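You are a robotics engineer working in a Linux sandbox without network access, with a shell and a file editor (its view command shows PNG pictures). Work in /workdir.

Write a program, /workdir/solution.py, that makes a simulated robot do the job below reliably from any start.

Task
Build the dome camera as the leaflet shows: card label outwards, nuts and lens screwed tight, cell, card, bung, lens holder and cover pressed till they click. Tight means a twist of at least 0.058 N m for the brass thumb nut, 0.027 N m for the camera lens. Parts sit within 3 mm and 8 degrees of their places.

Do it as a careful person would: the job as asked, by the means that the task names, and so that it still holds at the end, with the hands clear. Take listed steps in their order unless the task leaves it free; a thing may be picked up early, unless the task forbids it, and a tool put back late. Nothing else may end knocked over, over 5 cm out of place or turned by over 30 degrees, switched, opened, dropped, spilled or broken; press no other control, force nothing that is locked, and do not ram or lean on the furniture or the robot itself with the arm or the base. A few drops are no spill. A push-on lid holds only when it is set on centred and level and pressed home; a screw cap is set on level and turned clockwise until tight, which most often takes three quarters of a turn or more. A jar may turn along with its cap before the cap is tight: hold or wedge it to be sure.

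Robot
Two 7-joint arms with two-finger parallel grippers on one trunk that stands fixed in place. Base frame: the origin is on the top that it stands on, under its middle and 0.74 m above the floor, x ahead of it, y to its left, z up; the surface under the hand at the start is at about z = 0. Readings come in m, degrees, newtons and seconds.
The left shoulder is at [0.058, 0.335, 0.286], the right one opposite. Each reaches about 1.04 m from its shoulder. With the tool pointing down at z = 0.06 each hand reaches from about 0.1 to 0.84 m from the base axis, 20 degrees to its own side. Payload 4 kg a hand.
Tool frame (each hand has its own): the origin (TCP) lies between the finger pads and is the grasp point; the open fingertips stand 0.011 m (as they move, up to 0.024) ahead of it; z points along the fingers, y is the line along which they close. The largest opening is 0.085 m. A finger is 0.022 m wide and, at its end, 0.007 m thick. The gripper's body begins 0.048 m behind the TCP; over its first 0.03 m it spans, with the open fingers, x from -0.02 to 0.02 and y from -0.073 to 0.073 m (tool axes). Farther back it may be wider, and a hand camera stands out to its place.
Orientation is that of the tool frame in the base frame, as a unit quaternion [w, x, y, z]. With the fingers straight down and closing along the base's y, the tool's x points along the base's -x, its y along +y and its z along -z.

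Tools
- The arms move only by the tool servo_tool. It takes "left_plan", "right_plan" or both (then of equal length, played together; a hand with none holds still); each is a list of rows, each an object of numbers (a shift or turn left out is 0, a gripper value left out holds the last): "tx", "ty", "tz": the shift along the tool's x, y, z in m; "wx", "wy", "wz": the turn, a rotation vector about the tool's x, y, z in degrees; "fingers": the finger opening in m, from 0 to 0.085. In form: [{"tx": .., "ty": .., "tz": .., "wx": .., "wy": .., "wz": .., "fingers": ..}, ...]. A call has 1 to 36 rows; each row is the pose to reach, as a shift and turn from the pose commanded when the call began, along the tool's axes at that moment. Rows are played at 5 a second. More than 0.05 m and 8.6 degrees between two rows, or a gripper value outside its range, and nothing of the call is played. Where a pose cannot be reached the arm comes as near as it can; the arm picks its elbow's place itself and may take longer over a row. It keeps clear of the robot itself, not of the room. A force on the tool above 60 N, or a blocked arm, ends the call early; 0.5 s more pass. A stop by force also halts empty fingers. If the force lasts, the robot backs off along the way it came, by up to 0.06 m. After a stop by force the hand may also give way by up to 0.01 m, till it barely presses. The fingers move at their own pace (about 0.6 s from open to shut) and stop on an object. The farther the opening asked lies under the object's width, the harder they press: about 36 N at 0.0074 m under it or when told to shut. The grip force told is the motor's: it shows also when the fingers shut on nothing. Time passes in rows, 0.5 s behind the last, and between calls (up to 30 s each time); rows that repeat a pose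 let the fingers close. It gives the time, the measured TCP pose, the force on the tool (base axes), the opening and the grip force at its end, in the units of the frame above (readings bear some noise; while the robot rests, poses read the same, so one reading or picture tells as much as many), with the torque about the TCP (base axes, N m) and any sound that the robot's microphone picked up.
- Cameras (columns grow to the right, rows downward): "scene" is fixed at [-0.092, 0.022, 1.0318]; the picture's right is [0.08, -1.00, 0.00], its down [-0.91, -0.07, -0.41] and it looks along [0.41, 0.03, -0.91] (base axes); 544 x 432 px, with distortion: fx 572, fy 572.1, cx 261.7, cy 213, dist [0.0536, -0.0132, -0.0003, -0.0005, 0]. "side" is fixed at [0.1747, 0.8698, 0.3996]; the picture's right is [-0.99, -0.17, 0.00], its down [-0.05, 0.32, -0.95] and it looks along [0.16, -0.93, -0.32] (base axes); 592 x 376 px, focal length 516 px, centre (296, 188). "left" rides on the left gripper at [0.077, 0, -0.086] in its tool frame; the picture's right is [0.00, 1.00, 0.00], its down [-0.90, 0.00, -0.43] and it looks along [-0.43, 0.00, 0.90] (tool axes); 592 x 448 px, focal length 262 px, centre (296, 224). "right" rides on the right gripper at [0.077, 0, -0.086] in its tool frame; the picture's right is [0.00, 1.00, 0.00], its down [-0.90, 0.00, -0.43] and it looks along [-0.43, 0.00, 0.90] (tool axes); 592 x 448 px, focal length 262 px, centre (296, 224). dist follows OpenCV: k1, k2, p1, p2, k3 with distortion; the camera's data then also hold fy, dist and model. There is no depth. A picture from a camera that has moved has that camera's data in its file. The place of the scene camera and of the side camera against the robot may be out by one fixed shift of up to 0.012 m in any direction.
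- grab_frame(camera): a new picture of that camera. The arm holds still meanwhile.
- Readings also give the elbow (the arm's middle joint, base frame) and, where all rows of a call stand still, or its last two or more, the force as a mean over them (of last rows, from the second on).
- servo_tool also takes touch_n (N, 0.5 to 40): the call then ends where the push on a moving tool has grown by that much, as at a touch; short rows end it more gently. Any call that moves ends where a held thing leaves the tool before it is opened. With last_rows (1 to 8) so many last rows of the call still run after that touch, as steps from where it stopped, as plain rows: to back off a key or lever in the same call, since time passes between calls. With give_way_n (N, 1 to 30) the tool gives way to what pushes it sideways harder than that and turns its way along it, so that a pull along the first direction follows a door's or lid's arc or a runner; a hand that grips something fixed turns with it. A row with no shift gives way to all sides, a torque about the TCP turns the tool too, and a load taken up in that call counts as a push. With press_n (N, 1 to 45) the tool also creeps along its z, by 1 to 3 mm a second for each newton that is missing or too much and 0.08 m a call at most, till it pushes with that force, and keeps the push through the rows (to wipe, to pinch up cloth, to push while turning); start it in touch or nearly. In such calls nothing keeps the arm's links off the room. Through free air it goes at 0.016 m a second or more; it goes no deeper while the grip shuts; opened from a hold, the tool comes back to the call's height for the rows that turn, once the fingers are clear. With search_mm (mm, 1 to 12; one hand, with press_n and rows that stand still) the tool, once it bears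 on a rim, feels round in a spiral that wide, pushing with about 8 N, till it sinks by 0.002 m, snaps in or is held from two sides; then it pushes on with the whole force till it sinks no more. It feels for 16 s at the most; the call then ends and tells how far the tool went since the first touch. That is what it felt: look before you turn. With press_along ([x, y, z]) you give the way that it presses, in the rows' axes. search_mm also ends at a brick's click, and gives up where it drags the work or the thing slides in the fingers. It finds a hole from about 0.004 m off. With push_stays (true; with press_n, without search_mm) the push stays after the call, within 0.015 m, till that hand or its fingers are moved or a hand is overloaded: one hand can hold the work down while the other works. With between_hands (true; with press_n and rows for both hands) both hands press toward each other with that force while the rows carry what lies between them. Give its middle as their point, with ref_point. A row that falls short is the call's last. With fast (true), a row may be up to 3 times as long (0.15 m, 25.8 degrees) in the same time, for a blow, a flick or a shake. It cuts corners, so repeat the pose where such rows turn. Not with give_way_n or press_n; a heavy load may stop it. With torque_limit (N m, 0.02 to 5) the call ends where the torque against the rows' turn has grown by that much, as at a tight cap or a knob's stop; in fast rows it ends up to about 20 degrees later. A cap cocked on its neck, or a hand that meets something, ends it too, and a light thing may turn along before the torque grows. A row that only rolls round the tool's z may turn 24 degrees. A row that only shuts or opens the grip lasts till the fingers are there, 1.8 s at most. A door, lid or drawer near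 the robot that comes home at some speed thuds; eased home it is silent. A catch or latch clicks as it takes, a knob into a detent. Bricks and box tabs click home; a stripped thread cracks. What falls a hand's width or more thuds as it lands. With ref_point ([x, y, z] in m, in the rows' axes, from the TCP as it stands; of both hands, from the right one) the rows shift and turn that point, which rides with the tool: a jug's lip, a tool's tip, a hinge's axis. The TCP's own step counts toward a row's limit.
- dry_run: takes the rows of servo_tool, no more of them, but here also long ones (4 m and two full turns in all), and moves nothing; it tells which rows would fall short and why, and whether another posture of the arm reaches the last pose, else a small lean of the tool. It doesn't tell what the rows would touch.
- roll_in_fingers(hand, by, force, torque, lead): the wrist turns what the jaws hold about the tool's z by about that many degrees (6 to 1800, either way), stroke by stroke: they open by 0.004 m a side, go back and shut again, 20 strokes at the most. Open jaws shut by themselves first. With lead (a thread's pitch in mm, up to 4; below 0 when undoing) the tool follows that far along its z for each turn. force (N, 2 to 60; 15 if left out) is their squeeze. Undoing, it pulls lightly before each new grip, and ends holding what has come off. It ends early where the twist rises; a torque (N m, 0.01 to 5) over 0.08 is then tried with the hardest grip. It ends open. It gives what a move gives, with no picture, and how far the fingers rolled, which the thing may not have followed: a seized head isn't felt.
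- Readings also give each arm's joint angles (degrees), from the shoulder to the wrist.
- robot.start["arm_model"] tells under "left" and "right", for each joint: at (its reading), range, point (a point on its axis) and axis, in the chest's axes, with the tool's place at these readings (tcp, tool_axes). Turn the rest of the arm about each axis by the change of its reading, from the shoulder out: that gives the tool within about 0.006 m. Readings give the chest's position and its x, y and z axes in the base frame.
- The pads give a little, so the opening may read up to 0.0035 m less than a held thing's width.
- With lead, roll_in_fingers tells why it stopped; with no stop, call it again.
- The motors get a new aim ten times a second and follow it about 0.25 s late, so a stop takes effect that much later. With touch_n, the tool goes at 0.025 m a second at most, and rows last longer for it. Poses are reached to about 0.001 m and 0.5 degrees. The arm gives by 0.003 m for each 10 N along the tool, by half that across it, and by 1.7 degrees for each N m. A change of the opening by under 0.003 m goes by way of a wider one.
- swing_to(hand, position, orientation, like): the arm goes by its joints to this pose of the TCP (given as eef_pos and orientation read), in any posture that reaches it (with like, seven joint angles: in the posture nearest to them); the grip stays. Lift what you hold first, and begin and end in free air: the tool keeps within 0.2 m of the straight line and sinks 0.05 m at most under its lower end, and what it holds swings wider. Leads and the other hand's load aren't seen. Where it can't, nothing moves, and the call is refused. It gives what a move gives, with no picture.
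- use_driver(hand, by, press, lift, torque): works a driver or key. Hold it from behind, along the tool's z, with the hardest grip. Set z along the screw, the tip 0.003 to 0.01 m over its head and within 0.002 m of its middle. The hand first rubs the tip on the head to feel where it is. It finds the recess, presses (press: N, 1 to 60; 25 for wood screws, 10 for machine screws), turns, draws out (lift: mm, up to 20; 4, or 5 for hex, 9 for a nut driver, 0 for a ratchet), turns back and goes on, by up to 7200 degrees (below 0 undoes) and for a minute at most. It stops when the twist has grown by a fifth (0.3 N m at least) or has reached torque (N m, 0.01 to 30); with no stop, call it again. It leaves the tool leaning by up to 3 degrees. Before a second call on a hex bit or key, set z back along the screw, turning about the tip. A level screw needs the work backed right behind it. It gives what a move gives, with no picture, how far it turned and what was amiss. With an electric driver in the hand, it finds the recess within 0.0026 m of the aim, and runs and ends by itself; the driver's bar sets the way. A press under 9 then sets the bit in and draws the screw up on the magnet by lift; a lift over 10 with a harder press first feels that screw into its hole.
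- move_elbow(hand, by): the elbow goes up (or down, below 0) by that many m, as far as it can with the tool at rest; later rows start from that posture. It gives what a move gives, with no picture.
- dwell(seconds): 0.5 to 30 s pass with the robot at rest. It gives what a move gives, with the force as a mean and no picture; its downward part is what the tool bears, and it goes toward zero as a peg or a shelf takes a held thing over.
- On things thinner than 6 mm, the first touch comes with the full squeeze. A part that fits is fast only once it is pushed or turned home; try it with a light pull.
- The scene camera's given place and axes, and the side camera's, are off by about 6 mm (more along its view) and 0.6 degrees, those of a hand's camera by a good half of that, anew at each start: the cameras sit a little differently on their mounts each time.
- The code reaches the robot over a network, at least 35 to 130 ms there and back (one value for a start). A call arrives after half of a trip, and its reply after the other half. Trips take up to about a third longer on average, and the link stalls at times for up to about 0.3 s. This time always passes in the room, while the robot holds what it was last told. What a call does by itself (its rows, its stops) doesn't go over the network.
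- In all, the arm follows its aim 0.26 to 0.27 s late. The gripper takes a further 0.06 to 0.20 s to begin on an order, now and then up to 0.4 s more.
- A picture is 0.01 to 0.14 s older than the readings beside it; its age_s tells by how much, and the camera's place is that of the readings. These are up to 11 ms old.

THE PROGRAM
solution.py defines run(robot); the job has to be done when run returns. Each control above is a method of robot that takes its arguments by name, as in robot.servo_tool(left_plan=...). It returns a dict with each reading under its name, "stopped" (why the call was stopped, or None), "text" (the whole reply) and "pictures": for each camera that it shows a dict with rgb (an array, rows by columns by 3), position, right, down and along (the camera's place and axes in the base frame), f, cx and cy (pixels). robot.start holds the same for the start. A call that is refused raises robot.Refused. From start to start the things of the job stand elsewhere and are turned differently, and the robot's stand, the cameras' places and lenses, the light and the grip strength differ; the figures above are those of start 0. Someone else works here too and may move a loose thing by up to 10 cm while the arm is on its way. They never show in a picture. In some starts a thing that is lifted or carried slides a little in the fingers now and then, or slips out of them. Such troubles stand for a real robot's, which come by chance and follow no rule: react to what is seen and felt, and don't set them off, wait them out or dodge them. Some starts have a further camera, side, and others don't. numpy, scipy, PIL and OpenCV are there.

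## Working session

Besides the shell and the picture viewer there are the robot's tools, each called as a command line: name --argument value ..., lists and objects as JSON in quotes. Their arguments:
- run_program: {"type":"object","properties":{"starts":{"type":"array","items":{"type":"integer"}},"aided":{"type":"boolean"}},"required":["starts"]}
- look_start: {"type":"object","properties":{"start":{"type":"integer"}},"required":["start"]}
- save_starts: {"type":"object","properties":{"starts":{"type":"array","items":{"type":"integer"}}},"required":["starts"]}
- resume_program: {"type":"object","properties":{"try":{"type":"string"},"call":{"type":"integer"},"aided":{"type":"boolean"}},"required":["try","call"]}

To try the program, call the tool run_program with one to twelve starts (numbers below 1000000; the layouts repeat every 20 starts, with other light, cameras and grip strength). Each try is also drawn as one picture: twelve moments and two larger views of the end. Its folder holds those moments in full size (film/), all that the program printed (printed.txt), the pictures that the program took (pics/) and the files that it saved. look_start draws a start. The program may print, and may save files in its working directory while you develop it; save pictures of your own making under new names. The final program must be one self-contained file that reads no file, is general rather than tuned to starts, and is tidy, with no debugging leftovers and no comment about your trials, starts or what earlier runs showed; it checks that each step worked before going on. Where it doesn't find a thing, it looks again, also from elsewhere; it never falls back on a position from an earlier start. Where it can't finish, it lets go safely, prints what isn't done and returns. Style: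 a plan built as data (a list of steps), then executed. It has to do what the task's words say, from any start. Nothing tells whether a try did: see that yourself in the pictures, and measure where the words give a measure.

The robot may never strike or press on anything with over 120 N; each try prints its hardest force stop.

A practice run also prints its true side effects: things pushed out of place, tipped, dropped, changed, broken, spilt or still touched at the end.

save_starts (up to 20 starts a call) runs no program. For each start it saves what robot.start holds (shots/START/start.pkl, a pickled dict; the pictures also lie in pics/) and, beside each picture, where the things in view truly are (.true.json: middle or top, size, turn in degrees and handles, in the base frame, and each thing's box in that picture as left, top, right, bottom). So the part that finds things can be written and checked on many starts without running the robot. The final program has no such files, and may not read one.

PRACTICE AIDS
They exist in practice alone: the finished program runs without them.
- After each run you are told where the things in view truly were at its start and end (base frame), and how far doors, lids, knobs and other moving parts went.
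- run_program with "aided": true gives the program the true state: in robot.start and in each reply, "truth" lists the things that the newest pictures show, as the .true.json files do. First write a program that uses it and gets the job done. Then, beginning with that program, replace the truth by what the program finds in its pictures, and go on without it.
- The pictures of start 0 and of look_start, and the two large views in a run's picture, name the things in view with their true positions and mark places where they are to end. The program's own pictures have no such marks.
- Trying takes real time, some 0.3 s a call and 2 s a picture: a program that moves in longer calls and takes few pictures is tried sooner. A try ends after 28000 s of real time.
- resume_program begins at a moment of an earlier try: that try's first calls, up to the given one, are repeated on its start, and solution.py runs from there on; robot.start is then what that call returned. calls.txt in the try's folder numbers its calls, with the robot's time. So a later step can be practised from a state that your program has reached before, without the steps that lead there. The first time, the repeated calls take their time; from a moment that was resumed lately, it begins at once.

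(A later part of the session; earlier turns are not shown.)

```bash
cd /workdir; cat src/e_bench.py src/f_find.py
```

```text
# ---------------------------------------------------------------- the work place

TABLE = block((-900, 900), (-900, 900), (-50, 0))
MAT = block((-115, 185), (-380, 380), (0, MAT_Z / MM))
WALLS = [block((-600, 600), (-900, -610), (0, 1500)), block((395, 900), (-900, 900), (0, 1500))]
LEAFLET = [block((0, 100), ys, zs).moved(Pose(mm(206, 0, 5), turn(Y * 30)))
           for ys, zs in (((-205, 208), (0, 35)), ((-225, 228), (35, 310)))]
STANDS = ([post(0, 0, 66, (8, 14)), block((62, 84), (-20, 20), (8, 18)), post(8, -200, 10, (8, 20)), post(-65, 305, 10, (8, 20)),
           post(10, -135, 8, (8, 24)), block((-69, -61), (235, 265), (8, 20))]
          + [block((66, 78), (-10, 10), (8, 16)).moved(Pose(np.zeros(3), turn(Z * yaw))) for yaw in (45, 135, 225, 315)]
          + [block((-5, 35), (y - 20, y + 20), (8, 17)) for y in (165, 265)])
HOMES = {CARD: (-65, 250, 8.3), BLUE_BOARD: (15, 165, 17.3), GREEN_BOARD: (15, 265, 17.3), RING: (10, -135, 17.2)}
SOCKETS = {CELL: (6, -45.3), CAPSULE: (6, 45.3), BUNG: (45.2, -22)}
NEST_PLAY = 0.002
CAMERA_AT = mm(77, 0, -86)
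CAMERA_AXES = np.array([[0, 1, 0], [-0.903, 0, -0.43], [-0.43, 0, 0.903]]).T


class Bench:
    """What is known of the work place. The room is placed from the base as first seen; the kit's mat may creep along."""

    def __init__(self):
        self.site = self.mat = self.base = None
        self.loose, self.fitted, self.fixtures, self.empty_grasps = [], [], [], []

    def set_base(self, pose):
        self.site, self.base = Pose(pose.at), Pose(pose.at)
        self.set_mat(pose.at)

    def set_mat(self, point):
        self.mat = Pose(point * [1, 1, 0])
        self.fixtures = [solid.moved(pose) for pose, solids in ((self.site, [TABLE] + LEAFLET + WALLS), (self.mat, [MAT] + STANDS))
                         for solid in solids]

    def move_base(self, pose):
        """Beyond its play in the nest, the base takes the mat with it."""
        self.base, offset = pose, pose.at - self.mat.at
        self.set_mat(self.mat.at + unit(offset) * max(0, np.linalg.norm(offset) - NEST_PLAY))

    def home(self, kind):
        return self.mat @ Pose(mm(*HOMES[kind]))

    def leaflet(self):
        return [solid.moved(self.site) for solid in LEAFLET]

    def built(self):
        """The base and the parts fitted to it, whose poses are kept in the base's frame."""
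        pieces = BASE.pieces + [solid for part in self.fitted for solid in part.solids()]
        return [piece.moved(self.base) for piece in pieces] if self.base else []

    def assembly(self):
        pieces = [piece.moved(part.pose) for part in self.fitted for piece in part.kind.pieces]
        return Part(Kind("assembly", BASE.pieces + pieces), self.base)

    def everything(self, but=None):
        return TRUNK + self.fixtures + self.built() + [solid for part in self.loose if part is not but for solid in part.solids()]

    def floors(self, kind, point):
        """The heights on which such a part may rest near that point, the one right under it first."""
        ground = self.fixtures + self.built() + [solid for part in self.loose if part.kind is not kind for solid in part.solids()]
        ground = [solid for solid in ground if solid.bounds[1][2] < 0.06 and min(solid.half[:2]) > (0.007 if kind.large else 0.016)]
        columns = point * [1, 1, 0] + np.r_[[np.zeros(3)], circle(4) * max(0.007, 0.7 * kind.radius)]
        tops = [solid.bounds[1][2] * (solid.distance(columns + Z * (solid.bounds[1][2] - 1e-4)) < 0) for solid in ground]
        return list(dict.fromkeys(np.max(tops, axis=0).round(4)))

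    def unfitted(self):
        kinds = [part.kind for part in self.fitted]
        return [kind for kind in KIT if kinds.count(kind) < kind.count]

    def missing(self):
        kinds = [part.kind for part in self.loose + self.fitted]
        return [kind for kind in KIT if kinds.count(kind) < kind.count]

    def at_home(self, part):
        """Whether the part is in its stand."""
        return part.kind in HOMES and part.pose.tilt < 7 and np.linalg.norm(part.pose.at - self.home(part.kind).at) < 0.012

    def allows(self, part):
        """Whether a part can be there: not inside something or another's socket, nor where the fingers twice shut on nothing."""
        if sum(other.kind is part.kind and np.linalg.norm(other.middle - part.middle) < 0.004 for other in self.empty_grasps) > 1:
            return False
        core = part.pose.place(part.kind.skin - 0.0015 * part.kind.normals)
        solids = [solid for solid in self.fixtures + self.built() if part.kind is not CARD or min(solid.half[:2]) > 0.005]
        solids += [solid for other in self.loose if other.kind.large and other.kind is not part.kind for solid in other.solids()]
        solids += [post(*place, 9, (14, 23.5)).moved(self.base) for kind, place in SOCKETS.items() if kind is not part.kind]
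        return self.at_home(part) or np.any([solid.distance(core) < 0 for solid in solids], axis=0).mean() < 0.2

    def occupants(self, part):
        """The loose parts of like size that are believed to be where this one is."""
        return [other for other in self.loose if other.kind.large == part.kind.large
                and np.linalg.norm(other.middle - part.middle) < 0.7 * (other.kind.radius + part.kind.radius)]

    def note(self, part):
        """Takes in a loose part. It ousts what was believed in its place, and a doubtful one too many of its kind."""
        self.loose = [other for other in self.loose if other not in self.occupants(part)] + [part]
        alike = sorted((other for other in self.loose if other.kind is part.kind and other is not part),
                       key=lambda other: (other.checked, other.score))
        if alike and sum(other.kind is part.kind for other in self.loose + self.fitted) > part.kind.count:
            self.loose.remove(alike[0])

    def fit(self, part):
        """Counts a part, given in the base's frame, as fitted."""
        taken = self.occupants(Part(part.kind, self.base @ part.pose))
        self.loose = [other for other in self.loose if other.kind is not part.kind or other not in taken]
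        self.fitted.append(part)


class Hand(Arm):
    """An arm with its camera."""

    def __init__(self, link, name, bench):
        super().__init__(link, name, bench.everything)
        self.bench, self.camera, self.width = bench, Camera(), 0.0

    def look(self, covers=()):
        """A picture, in which what lies behind the robot itself, the leaflet and those covers is masked."""
        self.rest()
        picture = self.link.call("grab_frame", camera=self.name)["pictures"][self.name]
        hiding = [solid.moved(self.pose) for solid in hand_blocks(self.opening)[:9]] + self.body()[:14] + self.other.body()
        return View(dict(picture, position=self.pose.place(CAMERA_AT)), self.camera, hiding + TRUNK + list(covers))

    @property
    def foot(self):
        """The height of the held part's foot."""
        return (self.pose @ self.load.pose).at[2]

    def holds(self):
        return self.load is not None and abs(self.opening - self.width) < min(0.003, self.width / 2)

    def can_reach(self, pose, opening, onward=None, but=None):
        """Whether the arm has a posture for the pose and the onward path, by default straight up, while the other is parked."""
        onward = onward or [pose.shifted(Z * 0.06)]
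        solids = self.bench.everything(but) + self.other.parked_body()
        return self.posture_for(pose, solids, self.shape(opening), onward, 1.75 * ROOM) is not None

    def effort(self, pose):
        """About how many seconds it takes this hand to get there."""
        parking = 8 * (self.other.aim.at[2] < PARK_Z - 0.05)
        roll = abs(wrap(pose.yaw - heading(pose.at - self.shoulder) - 180))
        folding = max(0, 0.3 - flat_distance(pose.backed(0.31).at, self.shoulder))
        crossing = max(0, -self.side * pose.at[1] - 0.1)
        return (parking + np.linalg.norm(pose.at - self.aim.at) * 5 + abs(wrap(pose.yaw - self.aim.yaw)) / 40
                + max(0, roll - 120) / 10 + 80 * folding + 60 * crossing)

    def go(self, pose, fingers=None, onward=()):
        if self.other.load is None:
            self.other.park()
        self.travel(pose, fingers, onward)


def aimed(point, distance, yaw, lean=0):
    """The tool pose that has the point in the middle of the hand's picture."""
    axes = tool_axes(yaw, lean)
    return Pose(point - axes @ (CAMERA_AXES[:, 2] * distance + CAMERA_AT), axes)


def in_frame(pose, points):
    """Which points a picture from that tool pose would show well."""
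    local = (pose @ Pose(CAMERA_AT, CAMERA_AXES)).local(points)
    across, down = (local[:, :2] / np.maximum(local[:, 2:], 0.01)).T
    clear = (down < 0.1) | ((np.abs(across) < 0.25) & (down < 0.55))
    return (np.abs(across) < 1) & (down > -0.75) & clear & (np.linalg.norm(local, axis=1) < SIGHT - 0.03)


# ---------------------------------------------------------------- finding the parts

FAINT, LIKELY, FAIR, PLAIN, GOOD, SURE = 0.1, 0.15, 0.2, 0.25, 0.33, 0.45


class Finder:
    """Looks for the base and the parts, and keeps the bench's knowledge of them true."""

    def __init__(self, hands, bench):
        self.hands, self.bench, self.rounds = hands, bench, 0

    def survey(self):
        """Finds the base and then all the parts. Those that the kit holds in stands are first looked for there."""
        self.find_base()
        self.bench.loose = [Part(kind, self.bench.home(kind)) for kind in HOMES]
        self.search()

    def find_base(self):
        views = []
        for x, y in ((0.33, 0.2), (0.42, 0.14), (0.28, 0.3)):
            for hand in sorted(self.hands, key=lambda hand: -hand.pose.at[1] * hand.side):
                hand.travel(Pose(np.array([x, y * hand.side, 0.27]), tool_axes(0)), WIDE)
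                views.append(hand.look())
            base = find_base(views[-2:])
            if base.score > 0.12 and self.calibrate(base):
                return
        raise Trouble("the base is not to be seen")

    def calibrate(self, base):
        """Looks at the base from all round with each hand. That tells how the cameras sit, and the base's true place."""
        self.bench.set_base(base.pose)
        found = []
        for hand in self.hands:
            hand.splay = np.degrees(np.arcsin(np.clip((base.pose.at[1] * hand.side + 0.065) / 0.28, 0, 0.85)))
        for hand in self.hands:
            views = []
            for yaw, lean in ((0, 0), (60, 25), (90, -25), (180, 0), (135, 25)):
                with suppress(Trouble):
                    hand.go(aimed(base.pose.at + Z * 0.02, 0.19, yaw * hand.side, lean))
                    views.append(hand.look())
            found.append(calibrate(views, hand.camera, base) if len(views) > 2 else Part(BASE, base.pose))
        self.bench.set_base(Pose(np.mean([part.pose.at for part in found], axis=0)))
        return min(part.score for part in found) > 0.35

    def follow_base(self, hand, covering=()):
        """The base has some play in its nest, so it is fitted anew to a close picture. Gives that picture."""
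        view = hand.look([solid.moved(hand.pose) for solid in hand.load.solids()] if hand.load else [])
        assembly = best_shift([view], self.bench.assembly(), spots(0.005, 0.001), covering)
        assembly = rated([view], align([view], assembly, (1, 1, 0, 0, 0, 0.7), covering=covering), covering)
        if assembly.score > FAIR:
            self.bench.move_base(assembly.pose)
        return view

    def shift_of(self, part, view):
        """How far the part truly is from its noted place, in a picture from right above it."""
        seen = rated([view], align([view], best_shift([view], part, spots(0.003, 0.0005)), (1, 1, 0, 0, 0, 0)))
        if seen.score < FAINT:
            raise Trouble("it is no longer there")
        return seen.pose.at - part.pose.at

    def confirm(self, hand, fitted):
        """Checks by sight that a part just let go sits at its place on the base. If not, it counts as loose again."""
        bench = self.bench
        views = [self.follow_base(hand, Part(fitted.kind, bench.base @ fitted.pose).solids())]
        part = Part(fitted.kind, bench.base @ fitted.pose)
        for closer in (False, True):
            views = self.close_views(part) if closer else views
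            near = best_shift(views, part, spots(0.002, 0.001), bench.built())
            above = best_shift(views, part, np.outer(np.arange(3, 22, 0.5) * MM, Z), bench.built())
            if near.score > max(FAINT, above.score):
                return
        bench.note(best([near, above]))
        raise Trouble("it is not seen in its place")

    def scout(self, centres, radius):
        """Pictures that together show the ground within the radius of the centres."""
        bench = self.bench
        cells = bench.site.at + np.array(list(product(np.arange(-0.34, 0.28, 0.02), np.arange(-0.48, 0.49, 0.02), [0.012])))
        tall = bench.leaflet() + TRUNK + [hand.column for hand in self.hands]
        cells = cells[(cells[:, 0] > 0) & (flat_distance(cells[:, None], centres).min(axis=1) < radius)
                      & np.all([solid.distance(cells) > 0.01 for solid in tall], axis=0)]
        aims = bench.site.at + np.array(list(product(np.arange(-0.25, 0.2, 0.07), np.arange(-0.4, 0.41, 0.08), [0.012])))
        twist, self.rounds = 17 * self.rounds, self.rounds + 1
        poses = [aimed(aim, 0.24, yaw + twist) for aim in aims if flat_distance(aim, centres).min() < radius + 0.1
                 for yaw in range(0, 360, 45)]
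        options = list(product(self.hands, poses))
        framed = np.array([in_frame(pose, cells) for _, pose in options]).reshape(len(options), len(cells))
        wanted, views = np.ones(len(cells)), []
        while len(views) < 24 and framed.size and (framed @ wanted).max() > min(2.5, 0.03 * len(cells)):
            gains = framed @ wanted / np.array([12 + hand.effort(pose) for hand, pose in options])
            for index in np.argsort(-gains)[:np.count_nonzero(gains > 0.3 * gains.max())]:
                (hand, pose), expected = options[index], framed[index].copy()
                framed[index] = False
                with suppress(Trouble):
                    if hand.can_reach(pose, WIDE):
                        hand.go(pose, WIDE)
                        views.append(hand.look(bench.leaflet()))
                        wanted *= np.where(self.bares(views[-1], cells), 0.01, np.where(expected, 0.5, 1))
                        break
        return views

    def bares(self, view, points):
        """Which points the picture shows, and not behind the cover."""
        rays, shown = np.linspace(points, view.pose.at, 24)[:12].reshape(-1, 3), view.shows(points)
        for solid in (solid for part in self.bench.loose if part.kind is COVER for solid in part.solids()):
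            shown &= solid.distance(rays).reshape(12, -1).min(axis=0) > 0
        return shown

    def sightings(self, views, kind):
        """The places where something of about that size stands out in the pictures and is not yet accounted for."""
        bench, points = self.bench, []
        known = [solid for part in bench.loose if part.checked or part.kind not in SCATTERED for solid in part.solids()]
        scale, height = (3, 0.7 * kind.height) if kind.large else (1, 0.004)
        for view in views:
            for ray in view.blobs(scale):
                point = view.point_on(ray, MAT_Z + height)
                point = view.point_on(ray, bench.floors(kind, point)[0] + height)
                if all(flat_distance(point, other) > 0.008 for other in points) and clearance(known, point[None]) > 0.002:
                    points.append(point)
        return points

    def guesses(self, views, kinds, odd):
        """The best fit of each kind to each thing that stands out in the pictures, the best first."""
        found = []
        for kind in kinds:
            for point in self.sightings(views, kind):
                near = sorted((view for view in views if self.bares(view, point[None])[0]),
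                              key=lambda view: np.linalg.norm(view.pose.at - point))[:2]
                if near:
                    floor = self.bench.floors(kind, point)[0]
                    found.append(fit(near, [resting(kind, axes, point, floor) for axes in stances(kind, odd)], 0.014 + 0.1 * kind.radius))
        return sorted((part for part in found if part.score > FAINT and self.bench.allows(part)), key=lambda part: -part.score)

    def search(self, trail=None):
        """Looks till every part of the kit is accounted for: along the trail first, then everywhere, then less strictly."""
        everywhere = self.bench.site.at[None]
        rounds = [(trail, 0.125, PLAIN), (trail, 0.19, PLAIN)] * (trail is not None) + [(everywhere, 1, PLAIN), (everywhere, 1, FAIR)]
        for centres, radius, needed in rounds:
            if self.bench.missing():
                self.sift(self.scout(centres, radius), needed)

    def sift(self, views, needed, chase=True):
        """Notes the missing parts that the pictures show, the doubtful ones after a close look.

        If something seen plainly has gone by then, it is looked for round about.
        """
        bench, doubted = self.bench, []
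        for large, odd in ((True, False), (False, False), (False, True), (True, True)):
            for guess in self.guesses(views, [kind for kind in bench.missing() if kind.large == large], odd):
                rivals, tried = bench.occupants(guess), [other for other in doubted if other.kind is guess.kind]
                if guess.kind not in bench.missing() or any(rival.checked or rival.kind is guess.kind for rival in rivals):
                    continue
                if guess.score > SURE and not (odd or rivals):
                    bench.note(guess)
                elif (guess.score > max([LIKELY if odd or large else FAIR] + [0.7 * rival.score for rival in rivals])
                      and len(tried) < 4 + 4 * odd and all(flat_distance(other.middle, guess.middle) > 0.015 for other in tried)):
                    doubted.append(guess)
                    with suppress(Trouble):
                        if self.inspect(guess, needed).score < FAINT and guess.score > GOOD and chase:
                            self.sift(self.scout(guess.middle[None], 0.125), needed, chase=False)

    def close_views(self, part, earlier=()):
        """The earlier pictures of the part and two more, all from different sides."""
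        point, views = part.middle, list(earlier)
        distances = np.array([0.16, 0.21, 0.27]) + part.kind.height * (part.kind is COVER)
        options = [(hand, aimed(point, distance, yaw, lean), 4 * rank + abs(lean) / 8) for hand in self.hands
                   for rank, distance in enumerate(distances) for yaw in range(0, 360, 30) for lean in (0, 20, -25, -45)]
        solids = [solid for solid in self.bench.everything() if solid.distance(point[None])[0] > 0.002 and solid.bounds[1][2] > 0.03]
        solids = [solid for solid in solids if not any(np.allclose(solid.pose.at, own.pose.at) for own in part.solids())]

        def cost(option):
            hand, pose, penalty = option
            apart = min([90] + [angle_between(pose.place(CAMERA_AT) - point, view.pose.at - point) for view in views])
            return hand.effort(pose) + penalty + max(0, 35 - apart)

        for _ in range(2):
            options.sort(key=cost)
            while options:
                hand, pose, _ = options.pop(0)
                ray = np.linspace(point, pose.place(CAMERA_AT), 30)[3:]
                with suppress(Trouble):
                    if clearance(solids, ray, below=0) > 0.005 and hand.can_reach(pose, WIDE):
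                        hand.go(pose, WIDE)
                        views.append(hand.look())
                        break
        if not views:
            raise Trouble(f"no hand gets a look at the {part.kind.name}")
        return views

    def identify(self, views, guess):
        """The kind and the stance that fit best to close pictures of a guess."""
        bench = self.bench
        covering = [solid for solid in bench.fixtures + bench.built()
                    if 0.011 < solid.bounds[1][2] < 0.1 and solid.distance(guess.middle[None])[0] < guess.kind.radius + 0.01]

        def best_of(kind, odd, point=guess.middle):
            poses = [resting(kind, axes, point, floor) for floor in bench.floors(kind, point) for axes in stances(kind, odd)]
            part = fit(views, poses + [guess] * (kind is guess.kind), 0.007, covering)
            return part if bench.allows(part) else replace(part, score=0)

        part = fit(views, [guess], 0.004, covering)
        if not (bench.at_home(part) and part.score > PLAIN):
            kinds = [kind for kind in bench.unfitted() if kind in SCATTERED] if guess.kind in SCATTERED else [guess.kind]
            part = best(best_of(kind, False) for kind in kinds)
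            part = best([part] + [best_of(kind, True) for kind in dict.fromkeys((guess.kind, part.kind))])
            if flat_distance(part.middle, guess.middle) > 0.004 and part.score > FAINT:
                part = best([part] + [best_of(part.kind, odd, part.middle) for odd in (False, True)])
        for spread, reaches in [((1.5, 1.5, 1.5, 6, 6, 3), (3, 2, 1.5))] + [((3, 3, 4, 8, 8, 4), (8, 6, 4, 2.5, 1.5))] * part.kind.large:
            free = rated(views, align(views, part, spread, reaches, covering), covering)
            if free.merit > part.merit + 0.03 and free.pose.tilt > 5 and angle_between(free.pose.axes[:, 2], part.pose.axes[:, 2]) > 3:
                part = free
        return self.right_way(views, part, guess) if part.kind in SCATTERED and 45 < part.pose.tilt < 135 else part

    def right_way(self, views, part, guess):
        """Decides which end of a lying part is its top. In doubt it is as it was, or away from the mat off which it fell."""
        offset = MAT.pose.local(self.bench.mat.local(part.middle))
        outward = unit(offset - np.clip(offset, -MAT.half, MAT.half)) * [1, 1, 0]
        expected = 2 * guess.pose.axes[:, 2] * guess.checked + Z + 0.5 * outward

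        def likelihood(option):
            marks = rate(views, Part(GROOVES, option.pose), covering=option.solids()) if part.kind is CAPSULE else rate(views, option)
            return marks[0] + 0.04 * np.sign(option.pose.axes[:, 2] @ expected)

        return max(part, part.reversed(), key=likelihood)

    def inspect(self, guess, needed):
        """Takes a close look at a guess. Gives what fits best there; if that is good enough, it is noted as checked."""
        bench = self.bench
        views = self.close_views(guess)
        part = self.identify(views, guess)
        if 0.8 * needed < part.merit < GOOD:
            part = self.identify(self.close_views(part, views), guess)
        bench.loose = [other for other in bench.loose if other is not guess]
        part.checked = part.merit > needed and bench.allows(part)
        if part.checked:
            if bench.at_home(part) and not guess.checked:
                bench.set_mat(bench.mat.at + part.pose.at - bench.home(part.kind).at)
            bench.note(part)
        return part

    def locate(self, kind):
        """A loose part of that kind, just seen from close by. One that lies in the base comes first."""
        bench, trail = self.bench, None
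        for _ in range(5):
            if not any(part.kind is kind for part in bench.loose):
                self.search(trail)
            guess = min((part for part in bench.loose if part.kind is kind), default=None,
                        key=lambda part: (flat_distance(part.middle, bench.base.at) > BASE.radius, -part.merit))
            if guess is None:
                break
            part, trail = self.inspect(guess, np.clip(0.7 * guess.merit, LIKELY, PLAIN)), guess.middle[None]
            if part.checked and part.kind is kind:
                return part
            self.search(trail)
        raise Trouble(f"the {kind.name} is not to be found")
```

```bash
cd /workdir; cat src/d_vision.py; cat dev/run1.py dev/x1.py; cat dev/fakedev.py
```

```text
# ---------------------------------------------------------------- seeing

SIGHT = 0.33
RAY_STEPS = np.r_[0.2, 0.6:6:0.9, 7:40:2.5] * MM


def unhidden(pieces, points, eye):
    """Which of the points the eye sees past the pieces."""
    rays = (points[:, None] + unit(eye - points)[:, None] * RAY_STEPS[:, None]).reshape(-1, 3)
    inside = np.any([piece.distance(rays) < -0.00005 for piece in pieces], axis=0)
    return ~inside.reshape(-1, len(RAY_STEPS)).any(axis=1)


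def outline(kind, eye, covering=()):
    """The edges that an eye in the part's frame sees: points, directions, and which have a bright face to their left."""
    points, ways = [kind.edges], [kind.ways]
    for piece in kind.pieces:
        count = int(piece.half[2] / MM * 0.8)
        toward = (eye - piece.pose.at) * [1, 1, 0]
        if piece.round and count and np.linalg.norm(toward) > 1.5 * piece.half[0]:
            angle = np.degrees(np.arccos(piece.half[0] / np.linalg.norm(toward)))
            levels = ((np.arange(count)[:, None] + 0.5) / count * 2 - 1) * Z * piece.half[2]
            points += [piece.pose.at + turn(Z * side * angle) @ unit(toward) * piece.half[0] + levels for side in (1, -1)]
            ways += [np.tile(Z, (count, 1))] * 2
    points, ways = np.vstack(points), np.vstack(ways)
    seen = unhidden(kind.pieces + list(covering), points, eye)
    return points[seen], ways[seen], np.r_[kind.bright, np.zeros(len(points) - len(kind.bright), bool)][seen]


def lookup(image, pixels, smooth=cv2.INTER_LINEAR):
    return cv2.remap(image, np.ascontiguousarray(pixels, np.float32), None, smooth, borderMode=cv2.BORDER_CONSTANT)


class Camera:
    """What is learnt about a hand camera: how it sits on its mount, and its colour cast."""

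    def __init__(self):
        self.offset = Pose(np.zeros(3))
        self.cast = None


class View:
    """One picture, with the solids that hide some of it."""

    def __init__(self, picture, camera, hiding):
        self.camera, self.focus = camera, picture["f"]
        self.centre = np.array([picture["cx"], picture["cy"]]) - 0.5
        self.mount = Pose(np.array(picture["position"]), np.array([picture[key] for key in ("right", "down", "along")]).T)
        rgb = picture["rgb"].astype(np.float32)
        self.free = np.zeros(rgb.shape[:2], np.float32)
        self.free[3:-3, 3:-3] = 1
        for solid in hiding:
            self.hide(solid)
        self.tones = cv2.GaussianBlur(np.sqrt(rgb + 8), (0, 0), 0.7)
        self.grain = self.edge_field()
        self.colours = self.colour_field(cv2.GaussianBlur(rgb, (0, 0), 0.7))

    @property
    def pose(self):
        return self.mount @ self.camera.offset

    def pixels(self, local):
        return local[..., :2] / np.maximum(local[..., 2:], 0.005) * self.focus + self.centre

    def project(self, points):
        return self.pixels(self.pose.local(points))

    def hide(self, solid):
        corners = self.pose.local(solid.corners())
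        points = np.linspace(corners[:, None], corners[None], 6).reshape(-1, 3)
        pixels = self.pixels(points[points[:, 2] > 0.012])
        if len(pixels):
            cv2.fillConvexPoly(self.free, cv2.convexHull(pixels.round().astype(np.int32)), 0)

    def edge_field(self):
        """The edges' directions as doubled angles, of length near 1 where an edge is clear."""
        across, down = (cv2.Sobel(self.tones, -1, *order, ksize=3, scale=0.125) for order in ((1, 0), (0, 1)))
        xx, yy, xy = ((a * b).mean(axis=2) for a, b in ((across, across), (down, down), (across, down)))
        return np.dstack([yy - xx, -2 * xy]) / (xx + yy + 0.15 ** 2)[..., None]

    def colour_field(self, rgb):
        """Colours as in PAINTS. The mat is grey, and the table is about as blue as the mat."""
        if self.camera.cast is None:
            seen = rgb[self.free > 0]
            plain = seen[(np.ptp(seen, axis=1) < 0.3 * seen[:, 1]) & (seen[:, 1] > np.median(seen[:, 1]))]
            self.camera.cast = np.median(plain / plain[:, 1:2], axis=0)
        logs = np.log(rgb / self.camera.cast + 8)
        blue = np.clip(rgb[::2, ::2, 2] / self.camera.cast[2], 0, 255).astype(np.uint8)
        known = self.free[::2, ::2]
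        filling = cv2.GaussianBlur(blue * known, (0, 0), 8) / (cv2.GaussianBlur(known, (0, 0), 8) + 1e-6)
        light = cv2.medianBlur(np.where(known > 0, blue, filling).astype(np.uint8), 45)
        light = np.log(cv2.resize(light, rgb.shape[1::-1]) + np.float32(8))
        return np.dstack([logs.max(axis=2) - light, logs[..., 0] - logs[..., 1], logs[..., 2] - logs[..., 1]])

    def shows(self, points):
        local = self.pose.local(points)
        return (lookup(self.free, self.pixels(local)[None])[0] > 0.99) & (np.linalg.norm(local, axis=1) < SIGHT)

    def blobs(self, scale):
        """The rays to the things that stand out from their ground. The scale is 1 for small parts."""
        tones = cv2.resize(np.clip(self.tones * 15, 0, 255).astype(np.uint8), None, fx=1 / scale, fy=1 / scale)
        odd = np.linalg.norm(tones.astype(np.float32) - cv2.medianBlur(tones, 51), axis=2) / 15
        odd = cv2.GaussianBlur(np.log1p(odd) * cv2.resize(self.free, odd.shape[::-1]), (0, 0), 4)
        pixels = np.argwhere((odd == cv2.dilate(odd, np.ones((17, 17)))) & (odd > 0.6))[:, ::-1] * scale
        rays = unit(np.c_[(pixels - self.centre) / self.focus, np.ones(len(pixels))] @ self.pose.axes.T)
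        return rays[rays[:, 2] * SIGHT < MAT_Z - self.pose.at[2]]

    def point_on(self, ray, height):
        return self.pose.at + ray * (height - self.pose.at[2]) / ray[2]

    def directions(self, points, ways):
        return unit(self.project(points + ways * 1e-4) - self.project(points))

    def match(self, part, shifts, covering=()):
        """For each shift of the part: how well its edges and its colours fit, and how much of it is in the picture."""
        kind, back = part.kind, part.pose.inverse()
        eye, covering = back.place(self.pose.at), [solid.moved(back) for solid in covering]
        points, ways, _ = outline(kind, eye, covering)
        facing = np.flatnonzero(np.sum(unit(eye - kind.skin) * kind.normals, axis=1) > 0.25)
        facing = facing[unhidden(kind.pieces + covering, kind.skin[facing], eye)]
        if not len(points) or not len(facing):
            return np.zeros((3, len(shifts)))
        points, ways = part.pose.place(points), ways @ part.pose.axes.T
        x, y = self.directions(points, ways).T
        pixels = self.project(points + shifts[:, None])
        free = lookup(self.free, pixels)
        edges = np.sum(lookup(self.grain, pixels) * np.c_[x * x - y * y, 2 * x * y], axis=2)
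        pixels = self.project(part.pose.place(kind.skin[facing]) + shifts[:, None])
        shade = np.outer(0.6 * (np.clip(kind.normals[facing] @ part.pose.axes[2], 0, 1) - 1), X)
        errors = kind.gauges[facing] @ (lookup(self.colours, pixels) - kind.colours[facing] - shade).transpose(1, 2, 0)
        misfit = np.sum(np.minimum(errors, errors * [[1], [0.5], [1]]) ** 2, axis=1).T
        shown = lookup(self.free, pixels)
        return np.array([(edges * free).sum(axis=1) / (free.sum(axis=1) + 1),
                         (shown / (1 + (misfit / 4) ** 2)).sum(axis=1) / (shown.sum(axis=1) + 1), free.mean(axis=1)])

    def find_edges(self, part, reach, covering=()):
        """The part's edge points, each with the picture's nearest edge across it: normal, place along it and weight."""
        back = part.pose.inverse()
        local, ways, bright = outline(part.kind, back.place(self.pose.at), [solid.moved(back) for solid in covering])
        if not len(local):
            return local, np.empty((0, 2)), np.empty(0), np.empty(0)
        points = part.pose.place(local)
        pixels = self.project(points)
        normals = self.directions(points, ways @ part.pose.axes.T) @ np.array([[0, -1], [1, 0]])
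        steps = np.arange(-reach - 1, reach + 1.01, 0.25)
        tones = lookup(self.tones, pixels[:, None] + steps[:, None] * normals[:, None], cv2.INTER_CUBIC)
        rise, steps = tones[:, 4:] - tones[:, :-4], steps[2:-2]
        strength = np.where((bright & (part.pose.tilt < 40))[:, None], rise.mean(axis=2), np.sqrt((rise ** 2).mean(axis=2)))
        before, here, after = strength[:, :-2], strength[:, 1:-1], strength[:, 2:]
        peaks = np.where((here >= before) & (here >= after), np.maximum(here, 0), 0)
        chosen = np.arange(len(points)), (np.sqrt(peaks) * np.exp(-0.5 * (steps[1:-1] / reach) ** 2)).argmax(axis=1)
        finer = np.clip(0.5 * (before - after) / np.minimum(before - 2 * here + after, -1e-6), -0.5, 0.5)
        found = np.sum(pixels * normals, axis=1) + steps[1:-1][chosen[1]] + 0.25 * finer[chosen]
        return local, normals, found, np.clip(peaks[chosen] / 0.4, 0, 1) * (lookup(self.free, pixels[None])[0] > 0.99)


def nudged(part, change):
    """The part shifted (mm) and turned about its middle."""
    spin = turn(change[3:])
    return Part(part.kind, Pose(part.middle + change[:3] * MM + spin @ (part.pose.at - part.middle), spin @ part.pose.axes))


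def align(views, part, spread, reaches=(3, 2, 1.5), covering=(), camera=None):
    """Moves the part, by about the spread at most, till its outline lies on the pictures' edges.

    If a camera is given, its place on its mount is fitted as well.
    """
    spread = np.r_[spread, [3, 3, 3, 0.4, 0.4, 0.4] if camera else []]
    loose = spread > 0
    first = camera.offset if camera else None

    def attempt(values):
        change = np.zeros(len(spread))
        change[loose] = values * spread[loose]
        if camera:
            camera.offset = first @ Pose(change[6:9] * MM, turn(change[9:]))
        return nudged(part, change[:6])

    def misses(values, found):
        pose = attempt(values).pose
        return np.concatenate([(np.sum(view.project(pose.place(points)) * normals, axis=1) - places) * weights
                               for view, (points, normals, places, weights) in zip(views, found)] + [0.3 * values])

    values = np.zeros(loose.sum())
    for reach in reaches:
        found = [view.find_edges(attempt(values), reach, covering) for view in views]
        values = least_squares(misses, values, args=(found,), loss="cauchy", f_scale=reach / 3, max_nfev=8, xtol=1e-3).x
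    return attempt(values)


def rate(views, part, shifts=np.zeros((1, 3)), covering=()):
    """How well the part, at each shift, agrees with all the views that show it: from 0 to 1."""
    edges, colours, shown = np.stack([view.match(part, shifts, covering) for view in views], axis=1)
    weights = np.clip(shown * 2 - 0.7, 0, 1)
    total = weights.sum(axis=0) + 1e-6
    mean = np.exp((np.log(np.maximum(edges, 0) * colours + 0.02) * weights).sum(axis=0) / total) - 0.02
    return mean * np.minimum(total / 0.7, 1)


def rated(views, part, covering=()):
    return Part(part.kind, part.pose, rate(views, part, covering=covering)[0])


def best(parts):
    return max(parts, key=lambda part: part.merit)


def spots(reach, step):
    steps = np.arange(-round(reach / step), round(reach / step) + 1) * step
    return np.array(list(product(steps, steps, [0])))


def best_shift(views, part, shifts, covering=()):
    scores = rate(views, part, shifts, covering)
    return Part(part.kind, part.pose.shifted(shifts[scores.argmax()]), scores.max())


def stances(kind, odd):
    """The ways in which a part may rest. The odd ones are upside down, leaning, lying, and for the card askew in a slot."""
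    spins = [turn(Z * yaw) for yaw in range(0, kind.period or 1, 15)]
    if kind is CARD:
        askew = [spin @ turn(X * roll) for spin in spins[::12] for roll in range(20, 360, 20) if odd]
        pitches = (30, -30, 65, -65, 115, -115) if odd else (0, 90, -90)
        return askew + [spin @ turn(Y * pitch) for spin in spins for pitch in pitches]
    if not odd:
        return spins
    leaning = [turn(axis * (15 if kind.large else 25)) @ spin for axis in circle(8) for spin in spins]
    toppled = [spin @ turn(X * 180) for spin in spins] + [turn(Z * yaw) @ turn(Y * 90) for yaw in range(0, 360, 15)]
    return leaning if kind.large else leaning + toppled


def resting(kind, axes, point, floor):
    """The part with its middle over the point and its lowest corner on the floor."""
    foot = point - axes[:, 2] * kind.height / 2
    return Part(kind, Pose(np.r_[foot[:2], floor - (kind.corners @ axes[2]).min()], axes))


def fit(views, guesses, reach, covering=()):
    """The guess that agrees best with the views, once it is shifted by up to the reach and trimmed."""
    rough = sorted((best_shift(views, guess, spots(reach, 0.0017), covering) for guess in guesses), key=lambda part: -part.merit)
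    trimmed = [align(views, part, (1.5, 1.5, 0, 0, 0, 6 * bool(part.kind.period or part.pose.tilt > 5)), (2.5, 1.5), covering)
               for part in rough[:3] if part.score > 0.6 * rough[0].score > 0.04]
    return best([rated(views, part, covering) for part in trimmed] + rough[:1])


def find_base(views):
    """The base, wherever it stands in front of the robot."""
    tiles = product(np.arange(0.2, 0.45, 0.1), np.arange(-0.3, 0.35, 0.1))
    base = best(best_shift(views, Part(BASE, Pose(np.array([x, y, 0]))), spots(0.05, 0.0025)) for x, y in tiles)
    return best_shift(views, base, spots(0.003, 0.001))


def calibrate(views, camera, base):
    """Fits the camera's place on its mount together with the base's pose."""
    trials = []
    for depth in np.arange(-12, 13, 3) * MM:
        camera.offset = Pose(Z * depth)
        seen = [best_shift([view], base, spots(0.012, 0.0012)) for view in views]
        trials.append((sum(part.score for part in seen), depth, [view.project(part.middle) for view, part in zip(views, seen)]))
    _, depth, pixels = max(trials, key=lambda trial: trial[0])

    def misses(values):
        camera.offset = Pose(np.r_[values[:2] * MM, depth])
        return np.ravel([view.project(base.middle + mm(*values[2:], 0)) - pixel for view, pixel in zip(views, pixels)])

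    values = least_squares(misses, np.zeros(4), loss="soft_l1").x
    camera.offset, base = Pose(np.r_[values[:2] * MM, depth]), nudged(base, np.r_[values[2:], 0, 0, 0, 0])
    for spread, reaches in (((1, 1, 0, 0, 0, 0), (3, 3, 2)), ((1, 1, 0, 0, 0, 0.3), (2, 1.5, 1.5))):
        base = align(views, base, spread, reaches=reaches, camera=camera)
    base.score = rate(views, base)[0]
    return base

# ---- development wrapper: logs, checkpoints
import traceback as _tb, glob as _gl, os as _os
SHORT={'clock cell':'cell','drying capsule':'capsule','cable hole bung':'bung','memory card':'card','blue circuit board':'blue board','board spacer':'spacer','green sensor board':'green board','brass thumb nut':'nut','lens holder':'lens holder','night lamp ring':'lamp ring','camera lens':'lens','lens collar':'collar','dome cover':'cover','dome camera base':'base'}
_run = run
def run(robot):
    R = Recorder(robot); note = R.note; KINDS = {k.name: k for k in KIT}
    def true_of(name, at):
        c = [t for t in getattr(R, 'truth', []) if SHORT.get(t['name']) == name]
        if not c: return ''
        t = min(c, key=lambda t: np.linalg.norm(np.array(t['centre']) - at))
        return 'ERR %s true tilt %d yaw %d' % (((at - np.array(t['centre'])) * 1e3).round(1), t['tilt'], t['yaw'])
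    def d(p):
        return 'None' if p is None else '%s %s tilt %.0f yaw %.1f s %.2f %s' % (p.kind.name, (p.middle * 1e3).round(1), p.pose.tilt, wrap(p.pose.yaw), p.score, true_of(p.kind.name, p.middle))
    def hook(cls, name, after=None, before=None):
        f = getattr(cls, name)
        def g(*a, **k):
            t0 = _tm.process_time()
            if before: before(*a, **k)
            try: r = f(*a, **k)
            except Trouble as e:
                note('TROUBLE in', name, ':', e); raise
            if after: note(name, after(r, *a, **k), 'cpu %.1f' % (_tm.process_time() - t0))
            return r
        setattr(cls, name, g)
    def tag(t):
        def f(*a, **k): R.tag = t
        return f
    hook(Finder, 'calibrate', lambda r, s, b: '%s base %s %s offs %s' % (r, (s.bench.base.at * 1e3).round(1), true_of('base', s.bench.base.at), [(h.camera.offset.at * 1e3).round(1) for h in s.hands]), tag('cal'))
    hook(Finder, 'identify', lambda r, s, v, g: '%d views: %s' % (len(v), d(r)))
    hook(Finder, 'close_views', None, tag('close'))
    hook(Finder, 'scout', lambda r, *a: len(r), tag('scout'))
    hook(Finder, 'search', lambda r, s, *a: 'missing %s\n#   ' % [k.name for k in s.bench.missing()] + '\n#   '.join(d(p) for p in s.bench.loose if not a))
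    hook(Finder, 'follow_base', lambda r, s, *a: '%s yaw %.2f score %.2f %s' % ((s.bench.base.at * 1e3).round(1), s.bench.base.yaw, rate([r], s.bench.assembly())[0], true_of('base', s.bench.base.at)), tag('base'))
    hook(Finder, 'shift_of', lambda r, s, p, v: '%s score %.2f %s' % ((r * 1e3).round(1), rate([v], Part(p.kind, p.pose.shifted(r)))[0], true_of(p.kind.name, p.middle + r)))
    hook(Finder, 'confirm', lambda r, s, h, p: 'ok ' + true_of(p.kind.name, s.bench.base.place(p.middle)))
    mv = lambda m, *a, **k: 'None' if m is None else '%s grasp %s yaw %.0f tilt %.0f goal %s yaw %.0f tilt %.0f%s' % (m.hand.name, (m.grasp.at * 1e3).round(1), wrap(m.grasp.yaw), 180 - m.grasp.tilt, (m.goal.at * 1e3).round(1), wrap(m.goal.yaw), m.goal.tilt, ' STAGING' * m.staging + ' RELAY' * bool(m.relay))
    hook(Planner, 'choose', mv)
    hook(Builder, 'take', lambda r, s, m: 'width %.1f foot %.1f' % (m.hand.width * 1e3, m.hand.foot * 1e3), tag('pick'))
    ft = lambda r, s, h, *a, **k: 'foot %.1f latched %s' % (h.foot * 1e3 if h.load else -1, s.link.latched)
    for n in ('lower', 'press'): hook(Builder, n, ft)
    hook(Builder, 'seated', lambda r, *a: 'no' if r is None else 'YES')
    for n in ('lift', 'bring', 'hand_over', 'insert', 'set_down', 'screw', 'fasten', 'push', 'let_go'): hook(Builder, n)
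    hook(Builder, 'recover', lambda *a: 'done', lambda *a: note('RECOVER'))
    hook(Arm, 'travel'); hook(Finder, 'locate')
    _play = Arm.play
    def play(s, path, fingers=None):
        j0 = j = s.joints
        for p in path:
            if j is not None: j = s.solve(p, j)
        _play(s, path, fingers)
        if j is not None and np.abs(j - s.joints).max() > 8: note('DEVIATES', len(path), 'from', j0.round(), 'expected', j.round(), 'got', s.joints.round())
    Arm.play = play
    def catch(cls, name):
        f = getattr(cls, name)
        def g(*a, **k):
            try: return f(*a, **k)
            except Trouble: raise
            except Exception:
                note('CRASH', _tb.format_exc()); print(_tb.format_exc()[-700:]); raise
        setattr(cls, name, g)
    catch(Builder, 'do'); catch(Finder, 'survey')
    pk = lambda p: (p.kind.name, p.pose.at, p.pose.axes, p.score, p.checked)
    up = lambda t: Part(KINDS[t[0]], Pose(t[1], t[2]), t[3], t[4])
    def save(s, step):
        i = next(j for j, q in enumerate(PLAN0) if q is step); b = s.bench
        note('=== STEP', i, step.kind.name, 'call', R.n, 't', R.last['time'])
        _pk.dump(dict(i=i, n=R.n, time=R.last['time'], start={k: v for k, v in R.start0.items() if k != 'pictures'}, at=[R.last[h + '_eef_pos'] for h in ('left', 'right')], mat=b.mat.at, site=b.site.at, base=(b.base.at, b.base.axes), loose=[pk(p) for p in b.loose], fitted=[pk(p) for p in b.fitted],
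                      hands=[(h.camera.offset.at, h.camera.offset.axes, h.camera.cast, h.splay, h.aim.at, h.aim.axes) for h in s.hands]), open('ck%02d.pkl' % i, 'wb'))
    hook(Builder, 'do', None, save)
    PLAN0 = list(PLAN); R.start0 = robot.start
    if robot.start['time'] > 5:
        cks = [_pk.load(open(f, 'rb')) for f in sorted(_gl.glob('/workdir/runs/*/ck*.pkl'))]
        ck = min(cks, key=lambda c: np.abs(np.array(c['at']) - [robot.start[h + '_eef_pos'] for h in ('left', 'right')]).sum() + 1e-5 * abs(c['time'] - robot.start['time']))
        note('resumed at step', ck['i'], ck['time'], robot.start['time']); R.start0 = ck['start']; R.n = ck['n']
        R.start = dict(ck['start'], **{k: v for k, v in robot.start.items() if k != 'arm_model'})
        del PLAN[:ck['i']]
        def survey(s):
            b = s.bench; b.set_base(Pose(ck['site'])); b.set_mat(ck['mat']); b.base = Pose(*ck['base']); b.loose = [up(p) for p in ck['loose']]; b.fitted = [up(p) for p in ck['fitted']]
            for h, t in zip(s.hands, ck['hands']): h.camera.offset = Pose(t[0], t[1]); h.camera.cast = t[2]; h.splay = t[3]; h.aim = Pose(t[4], t[5])
        Finder.survey = survey
        _init = Builder.__init__
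        def init(s, r): _init(s, r); s.done = PLAN0[:ck['i']]
        Builder.__init__ = init
    if 'inject' in globals(): inject(R, note)
    if 'STOP_AT' in globals(): del PLAN[len(PLAN) - (len(PLAN0) - STOP_AT):]
    if 'experiment' in globals(): experiment(R, PLAN)
    try: _run(R)
    except Exception: note(_tb.format_exc()); print(_tb.format_exc()[-600:])
    note('END', R.last['time'], 'cpu', _tm.process_time())

def experiment(R, PLAN):
    note = R.note; B = Builder(R); bench = B.bench; F = B.finder
    plan = list(PLAN); del PLAN[:]
    Finder.survey = lambda s: None; Builder.withdraw = lambda s: None
    F.find_base()
    K = {k.name: k for k in KIT}
    bench.loose = [Part(k, bench.home(k)) for k in HOMES]
    for t in R.start.get('truth') or []:
        k = K.get(SHORT.get(t['name']))
        if k and k not in HOMES and not any(p.kind is k and flat_distance(p.middle, np.array(t['centre'])) < .01 for p in bench.loose):
            bench.loose.append(resting(k, np.eye(3), np.array(t['centre']), t['foot_top_z'][0]))
    if not any(p.kind is COVER for p in bench.loose): bench.loose.append(Part(COVER, Pose(bench.base.at + mm(110, -300, 8))))
    Bench.missing = lambda s: []
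    def tr(name):
        return [(t['centre'], t['tilt'], t['yaw']) for t in getattr(R, 'truth', []) if SHORT.get(t['name']) == name]
    def variants(move, names):
        hand, part, w = move.hand, move.part, move.hold.width
        hand.go(move.grasp.backed(APPROACH), w + .012, visit(move.grasp))
        for name in names:
            note('VARIANT', name)
            hand.move(move.grasp.backed(.02), w + .012)
            v = hand.look(); seen = fit([v], [part], .006); part = seen
            grasp = seen.pose @ move.hold.pose
            if abs(wrap(grasp.yaw - move.grasp.yaw)) > 90: grasp = seen.pose @ Pose(np.zeros(3), turn(Z * 180)) @ move.hold.pose
            note('seen', seen.score, seen.middle, tr(part.kind.name))
            if seen.score < .15 or angle_between(grasp.axes[:, 1], move.grasp.axes[:, 1]) > 30: break
            hand.settle(grasp.backed(.005)); hand.settle(grasp.backed(.001))
            hand.grip(w + (.003 if 'gentle' in name else .004))
            hand.servo([hand.aim.backed(-d * MM) for d in np.arange(.5, 4.1, .5)], touch_n=1.5)
            f = float(name.split('press')[1][:2]) if 'press' in name else 0
            opt = dict(press_n=f) if f else {}
            if f: hand.servo([hand.aim] * 8, **opt)
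            if 'gentle' in name:
                hand.servo([hand.aim] * 3, w - .001, **opt)
                if 'up' not in name:
                    hand.servo([hand.aim] * 3, w - .0042); hand.grip(0)
            else: hand.servo([hand.aim] * 3, 0, **opt)
            z = hand.pose.at[2]
            if abs(hand.opening - w) < .004:
                hand.aim = hand.pose
                hand.servo([hand.aim.shifted(Z * .008)] * 2)
                if 'up' in name: hand.servo([hand.aim] * 3, w - .0042); hand.grip(0)
                hand.rest(); hand.look(); note('RESULT', name, 'op %.1f' % (hand.opening * 1e3), tr(part.kind.name))
                hand.servo([hand.aim.shifted(-Z * d * MM) for d in range(2, 12, 2)], touch_n=2)
                hand.servo([hand.aim] * 4, press_n=1)
                hand.aim = hand.pose.backed(.001); hand.move(Pose(hand.aim.at, hand.aim.axes), w + .004)
            else:
                note('RESULT', name, 'FAILED op %.1f' % (hand.opening * 1e3))
                hand.aim = hand.pose; hand.move(hand.aim.backed(.003), hand.opening + .004)
            hand.aim = hand.pose
            hand.move(hand.aim.backed(.015))
        hand.move(hand.aim.backed(.04))
    names = ['gentle', 'press05', 'gentle press05', 'gentle up', 'press12', 'plain', 'gentle press10 up']
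    which = round(R.start['left_eef_pos'][0] * 1e4) % 2 if 'WHICH' not in globals() else WHICH
    def board(kind):
        part = F.locate(kind)
        m = B.planner.choose(part, plan[4].seat, True); B.take(m); B.lift(m.hand)
        spot = min(B.planner.free_spots(part), key=lambda c: c[0])[1]
        B.set_down(m.hand, Pose(np.r_[spot[:2], MAT_Z], part.pose.axes))
        part = F.locate(kind)
        variants(B.planner.choose(part, plan[4].seat, True), names)
    def card():
        part = F.locate(CARD); part.pose = Pose(part.pose.at, turn(Z * 3))
        m = B.planner.choose(part, plan[3].seat, True); B.take(m); hand = m.hand
        note('GIVE WAY'); hand.rest(); hand.servo([hand.aim] * 6, give_way_n=1); hand.aim = hand.pose; hand.rest()
        for _ in range(3):
            tz = hand.read('torque')[2]
            if abs(tz) > .06: hand.move(Pose(hand.aim.at, turn(Z * np.sign(tz) * 1.0) @ hand.aim.axes)); hand.rest()
        B.lift(hand)
        spot = min(B.planner.free_spots(part), key=lambda c: c[0])[1]
        yaw = hand.aim.yaw
        goal = Pose(np.r_[spot[:2], .046], turn(Y * 35) @ hand.aim.axes)
        hand.go(goal.shifted(Z * .04)); hand.move(goal); hand.load = None; hand.grip(.04); hand.move(hand.aim.backed(.05))
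        hand.look(); t = tr('card'); note('card lies', t)
        bench.loose.append(resting(CARD, turn(Y * 90), np.array(t[0][0]) if t else spot, MAT_Z))
        part = F.locate(CARD)
        m = B.planner.choose(part, plan[3].seat, True)
        variants(m, names)
    for job in (lambda: board(BLUE_BOARD), card):
        try: job()
        except Exception:
            note(_tb.format_exc()); print(_tb.format_exc()[-400:])
            for h in B.hands: B.let_go(h)
# runs the built solution.py (with dev wrapper) on the stand-in robot: fakedev.py LAYOUT [STOP_AT] [mishaps]
import sys,os,importlib.util
sys.path.insert(0,'/workdir/dev')
from fake import *
f=Fake(int(sys.argv[1]),[tuple(a.split(':')) for a in sys.argv[3:]])
os.makedirs('/tmp/fd',exist_ok=True);os.chdir('/tmp/fd')
spec=importlib.util.spec_from_file_location('sol','/workdir/solution.py');m=importlib.util.module_from_spec(spec);sys.modules['sol']=m;spec.loader.exec_module(m)
if len(sys.argv)>2: m.STOP_AT=int(sys.argv[2])
m.run(f);print(f.t)
```

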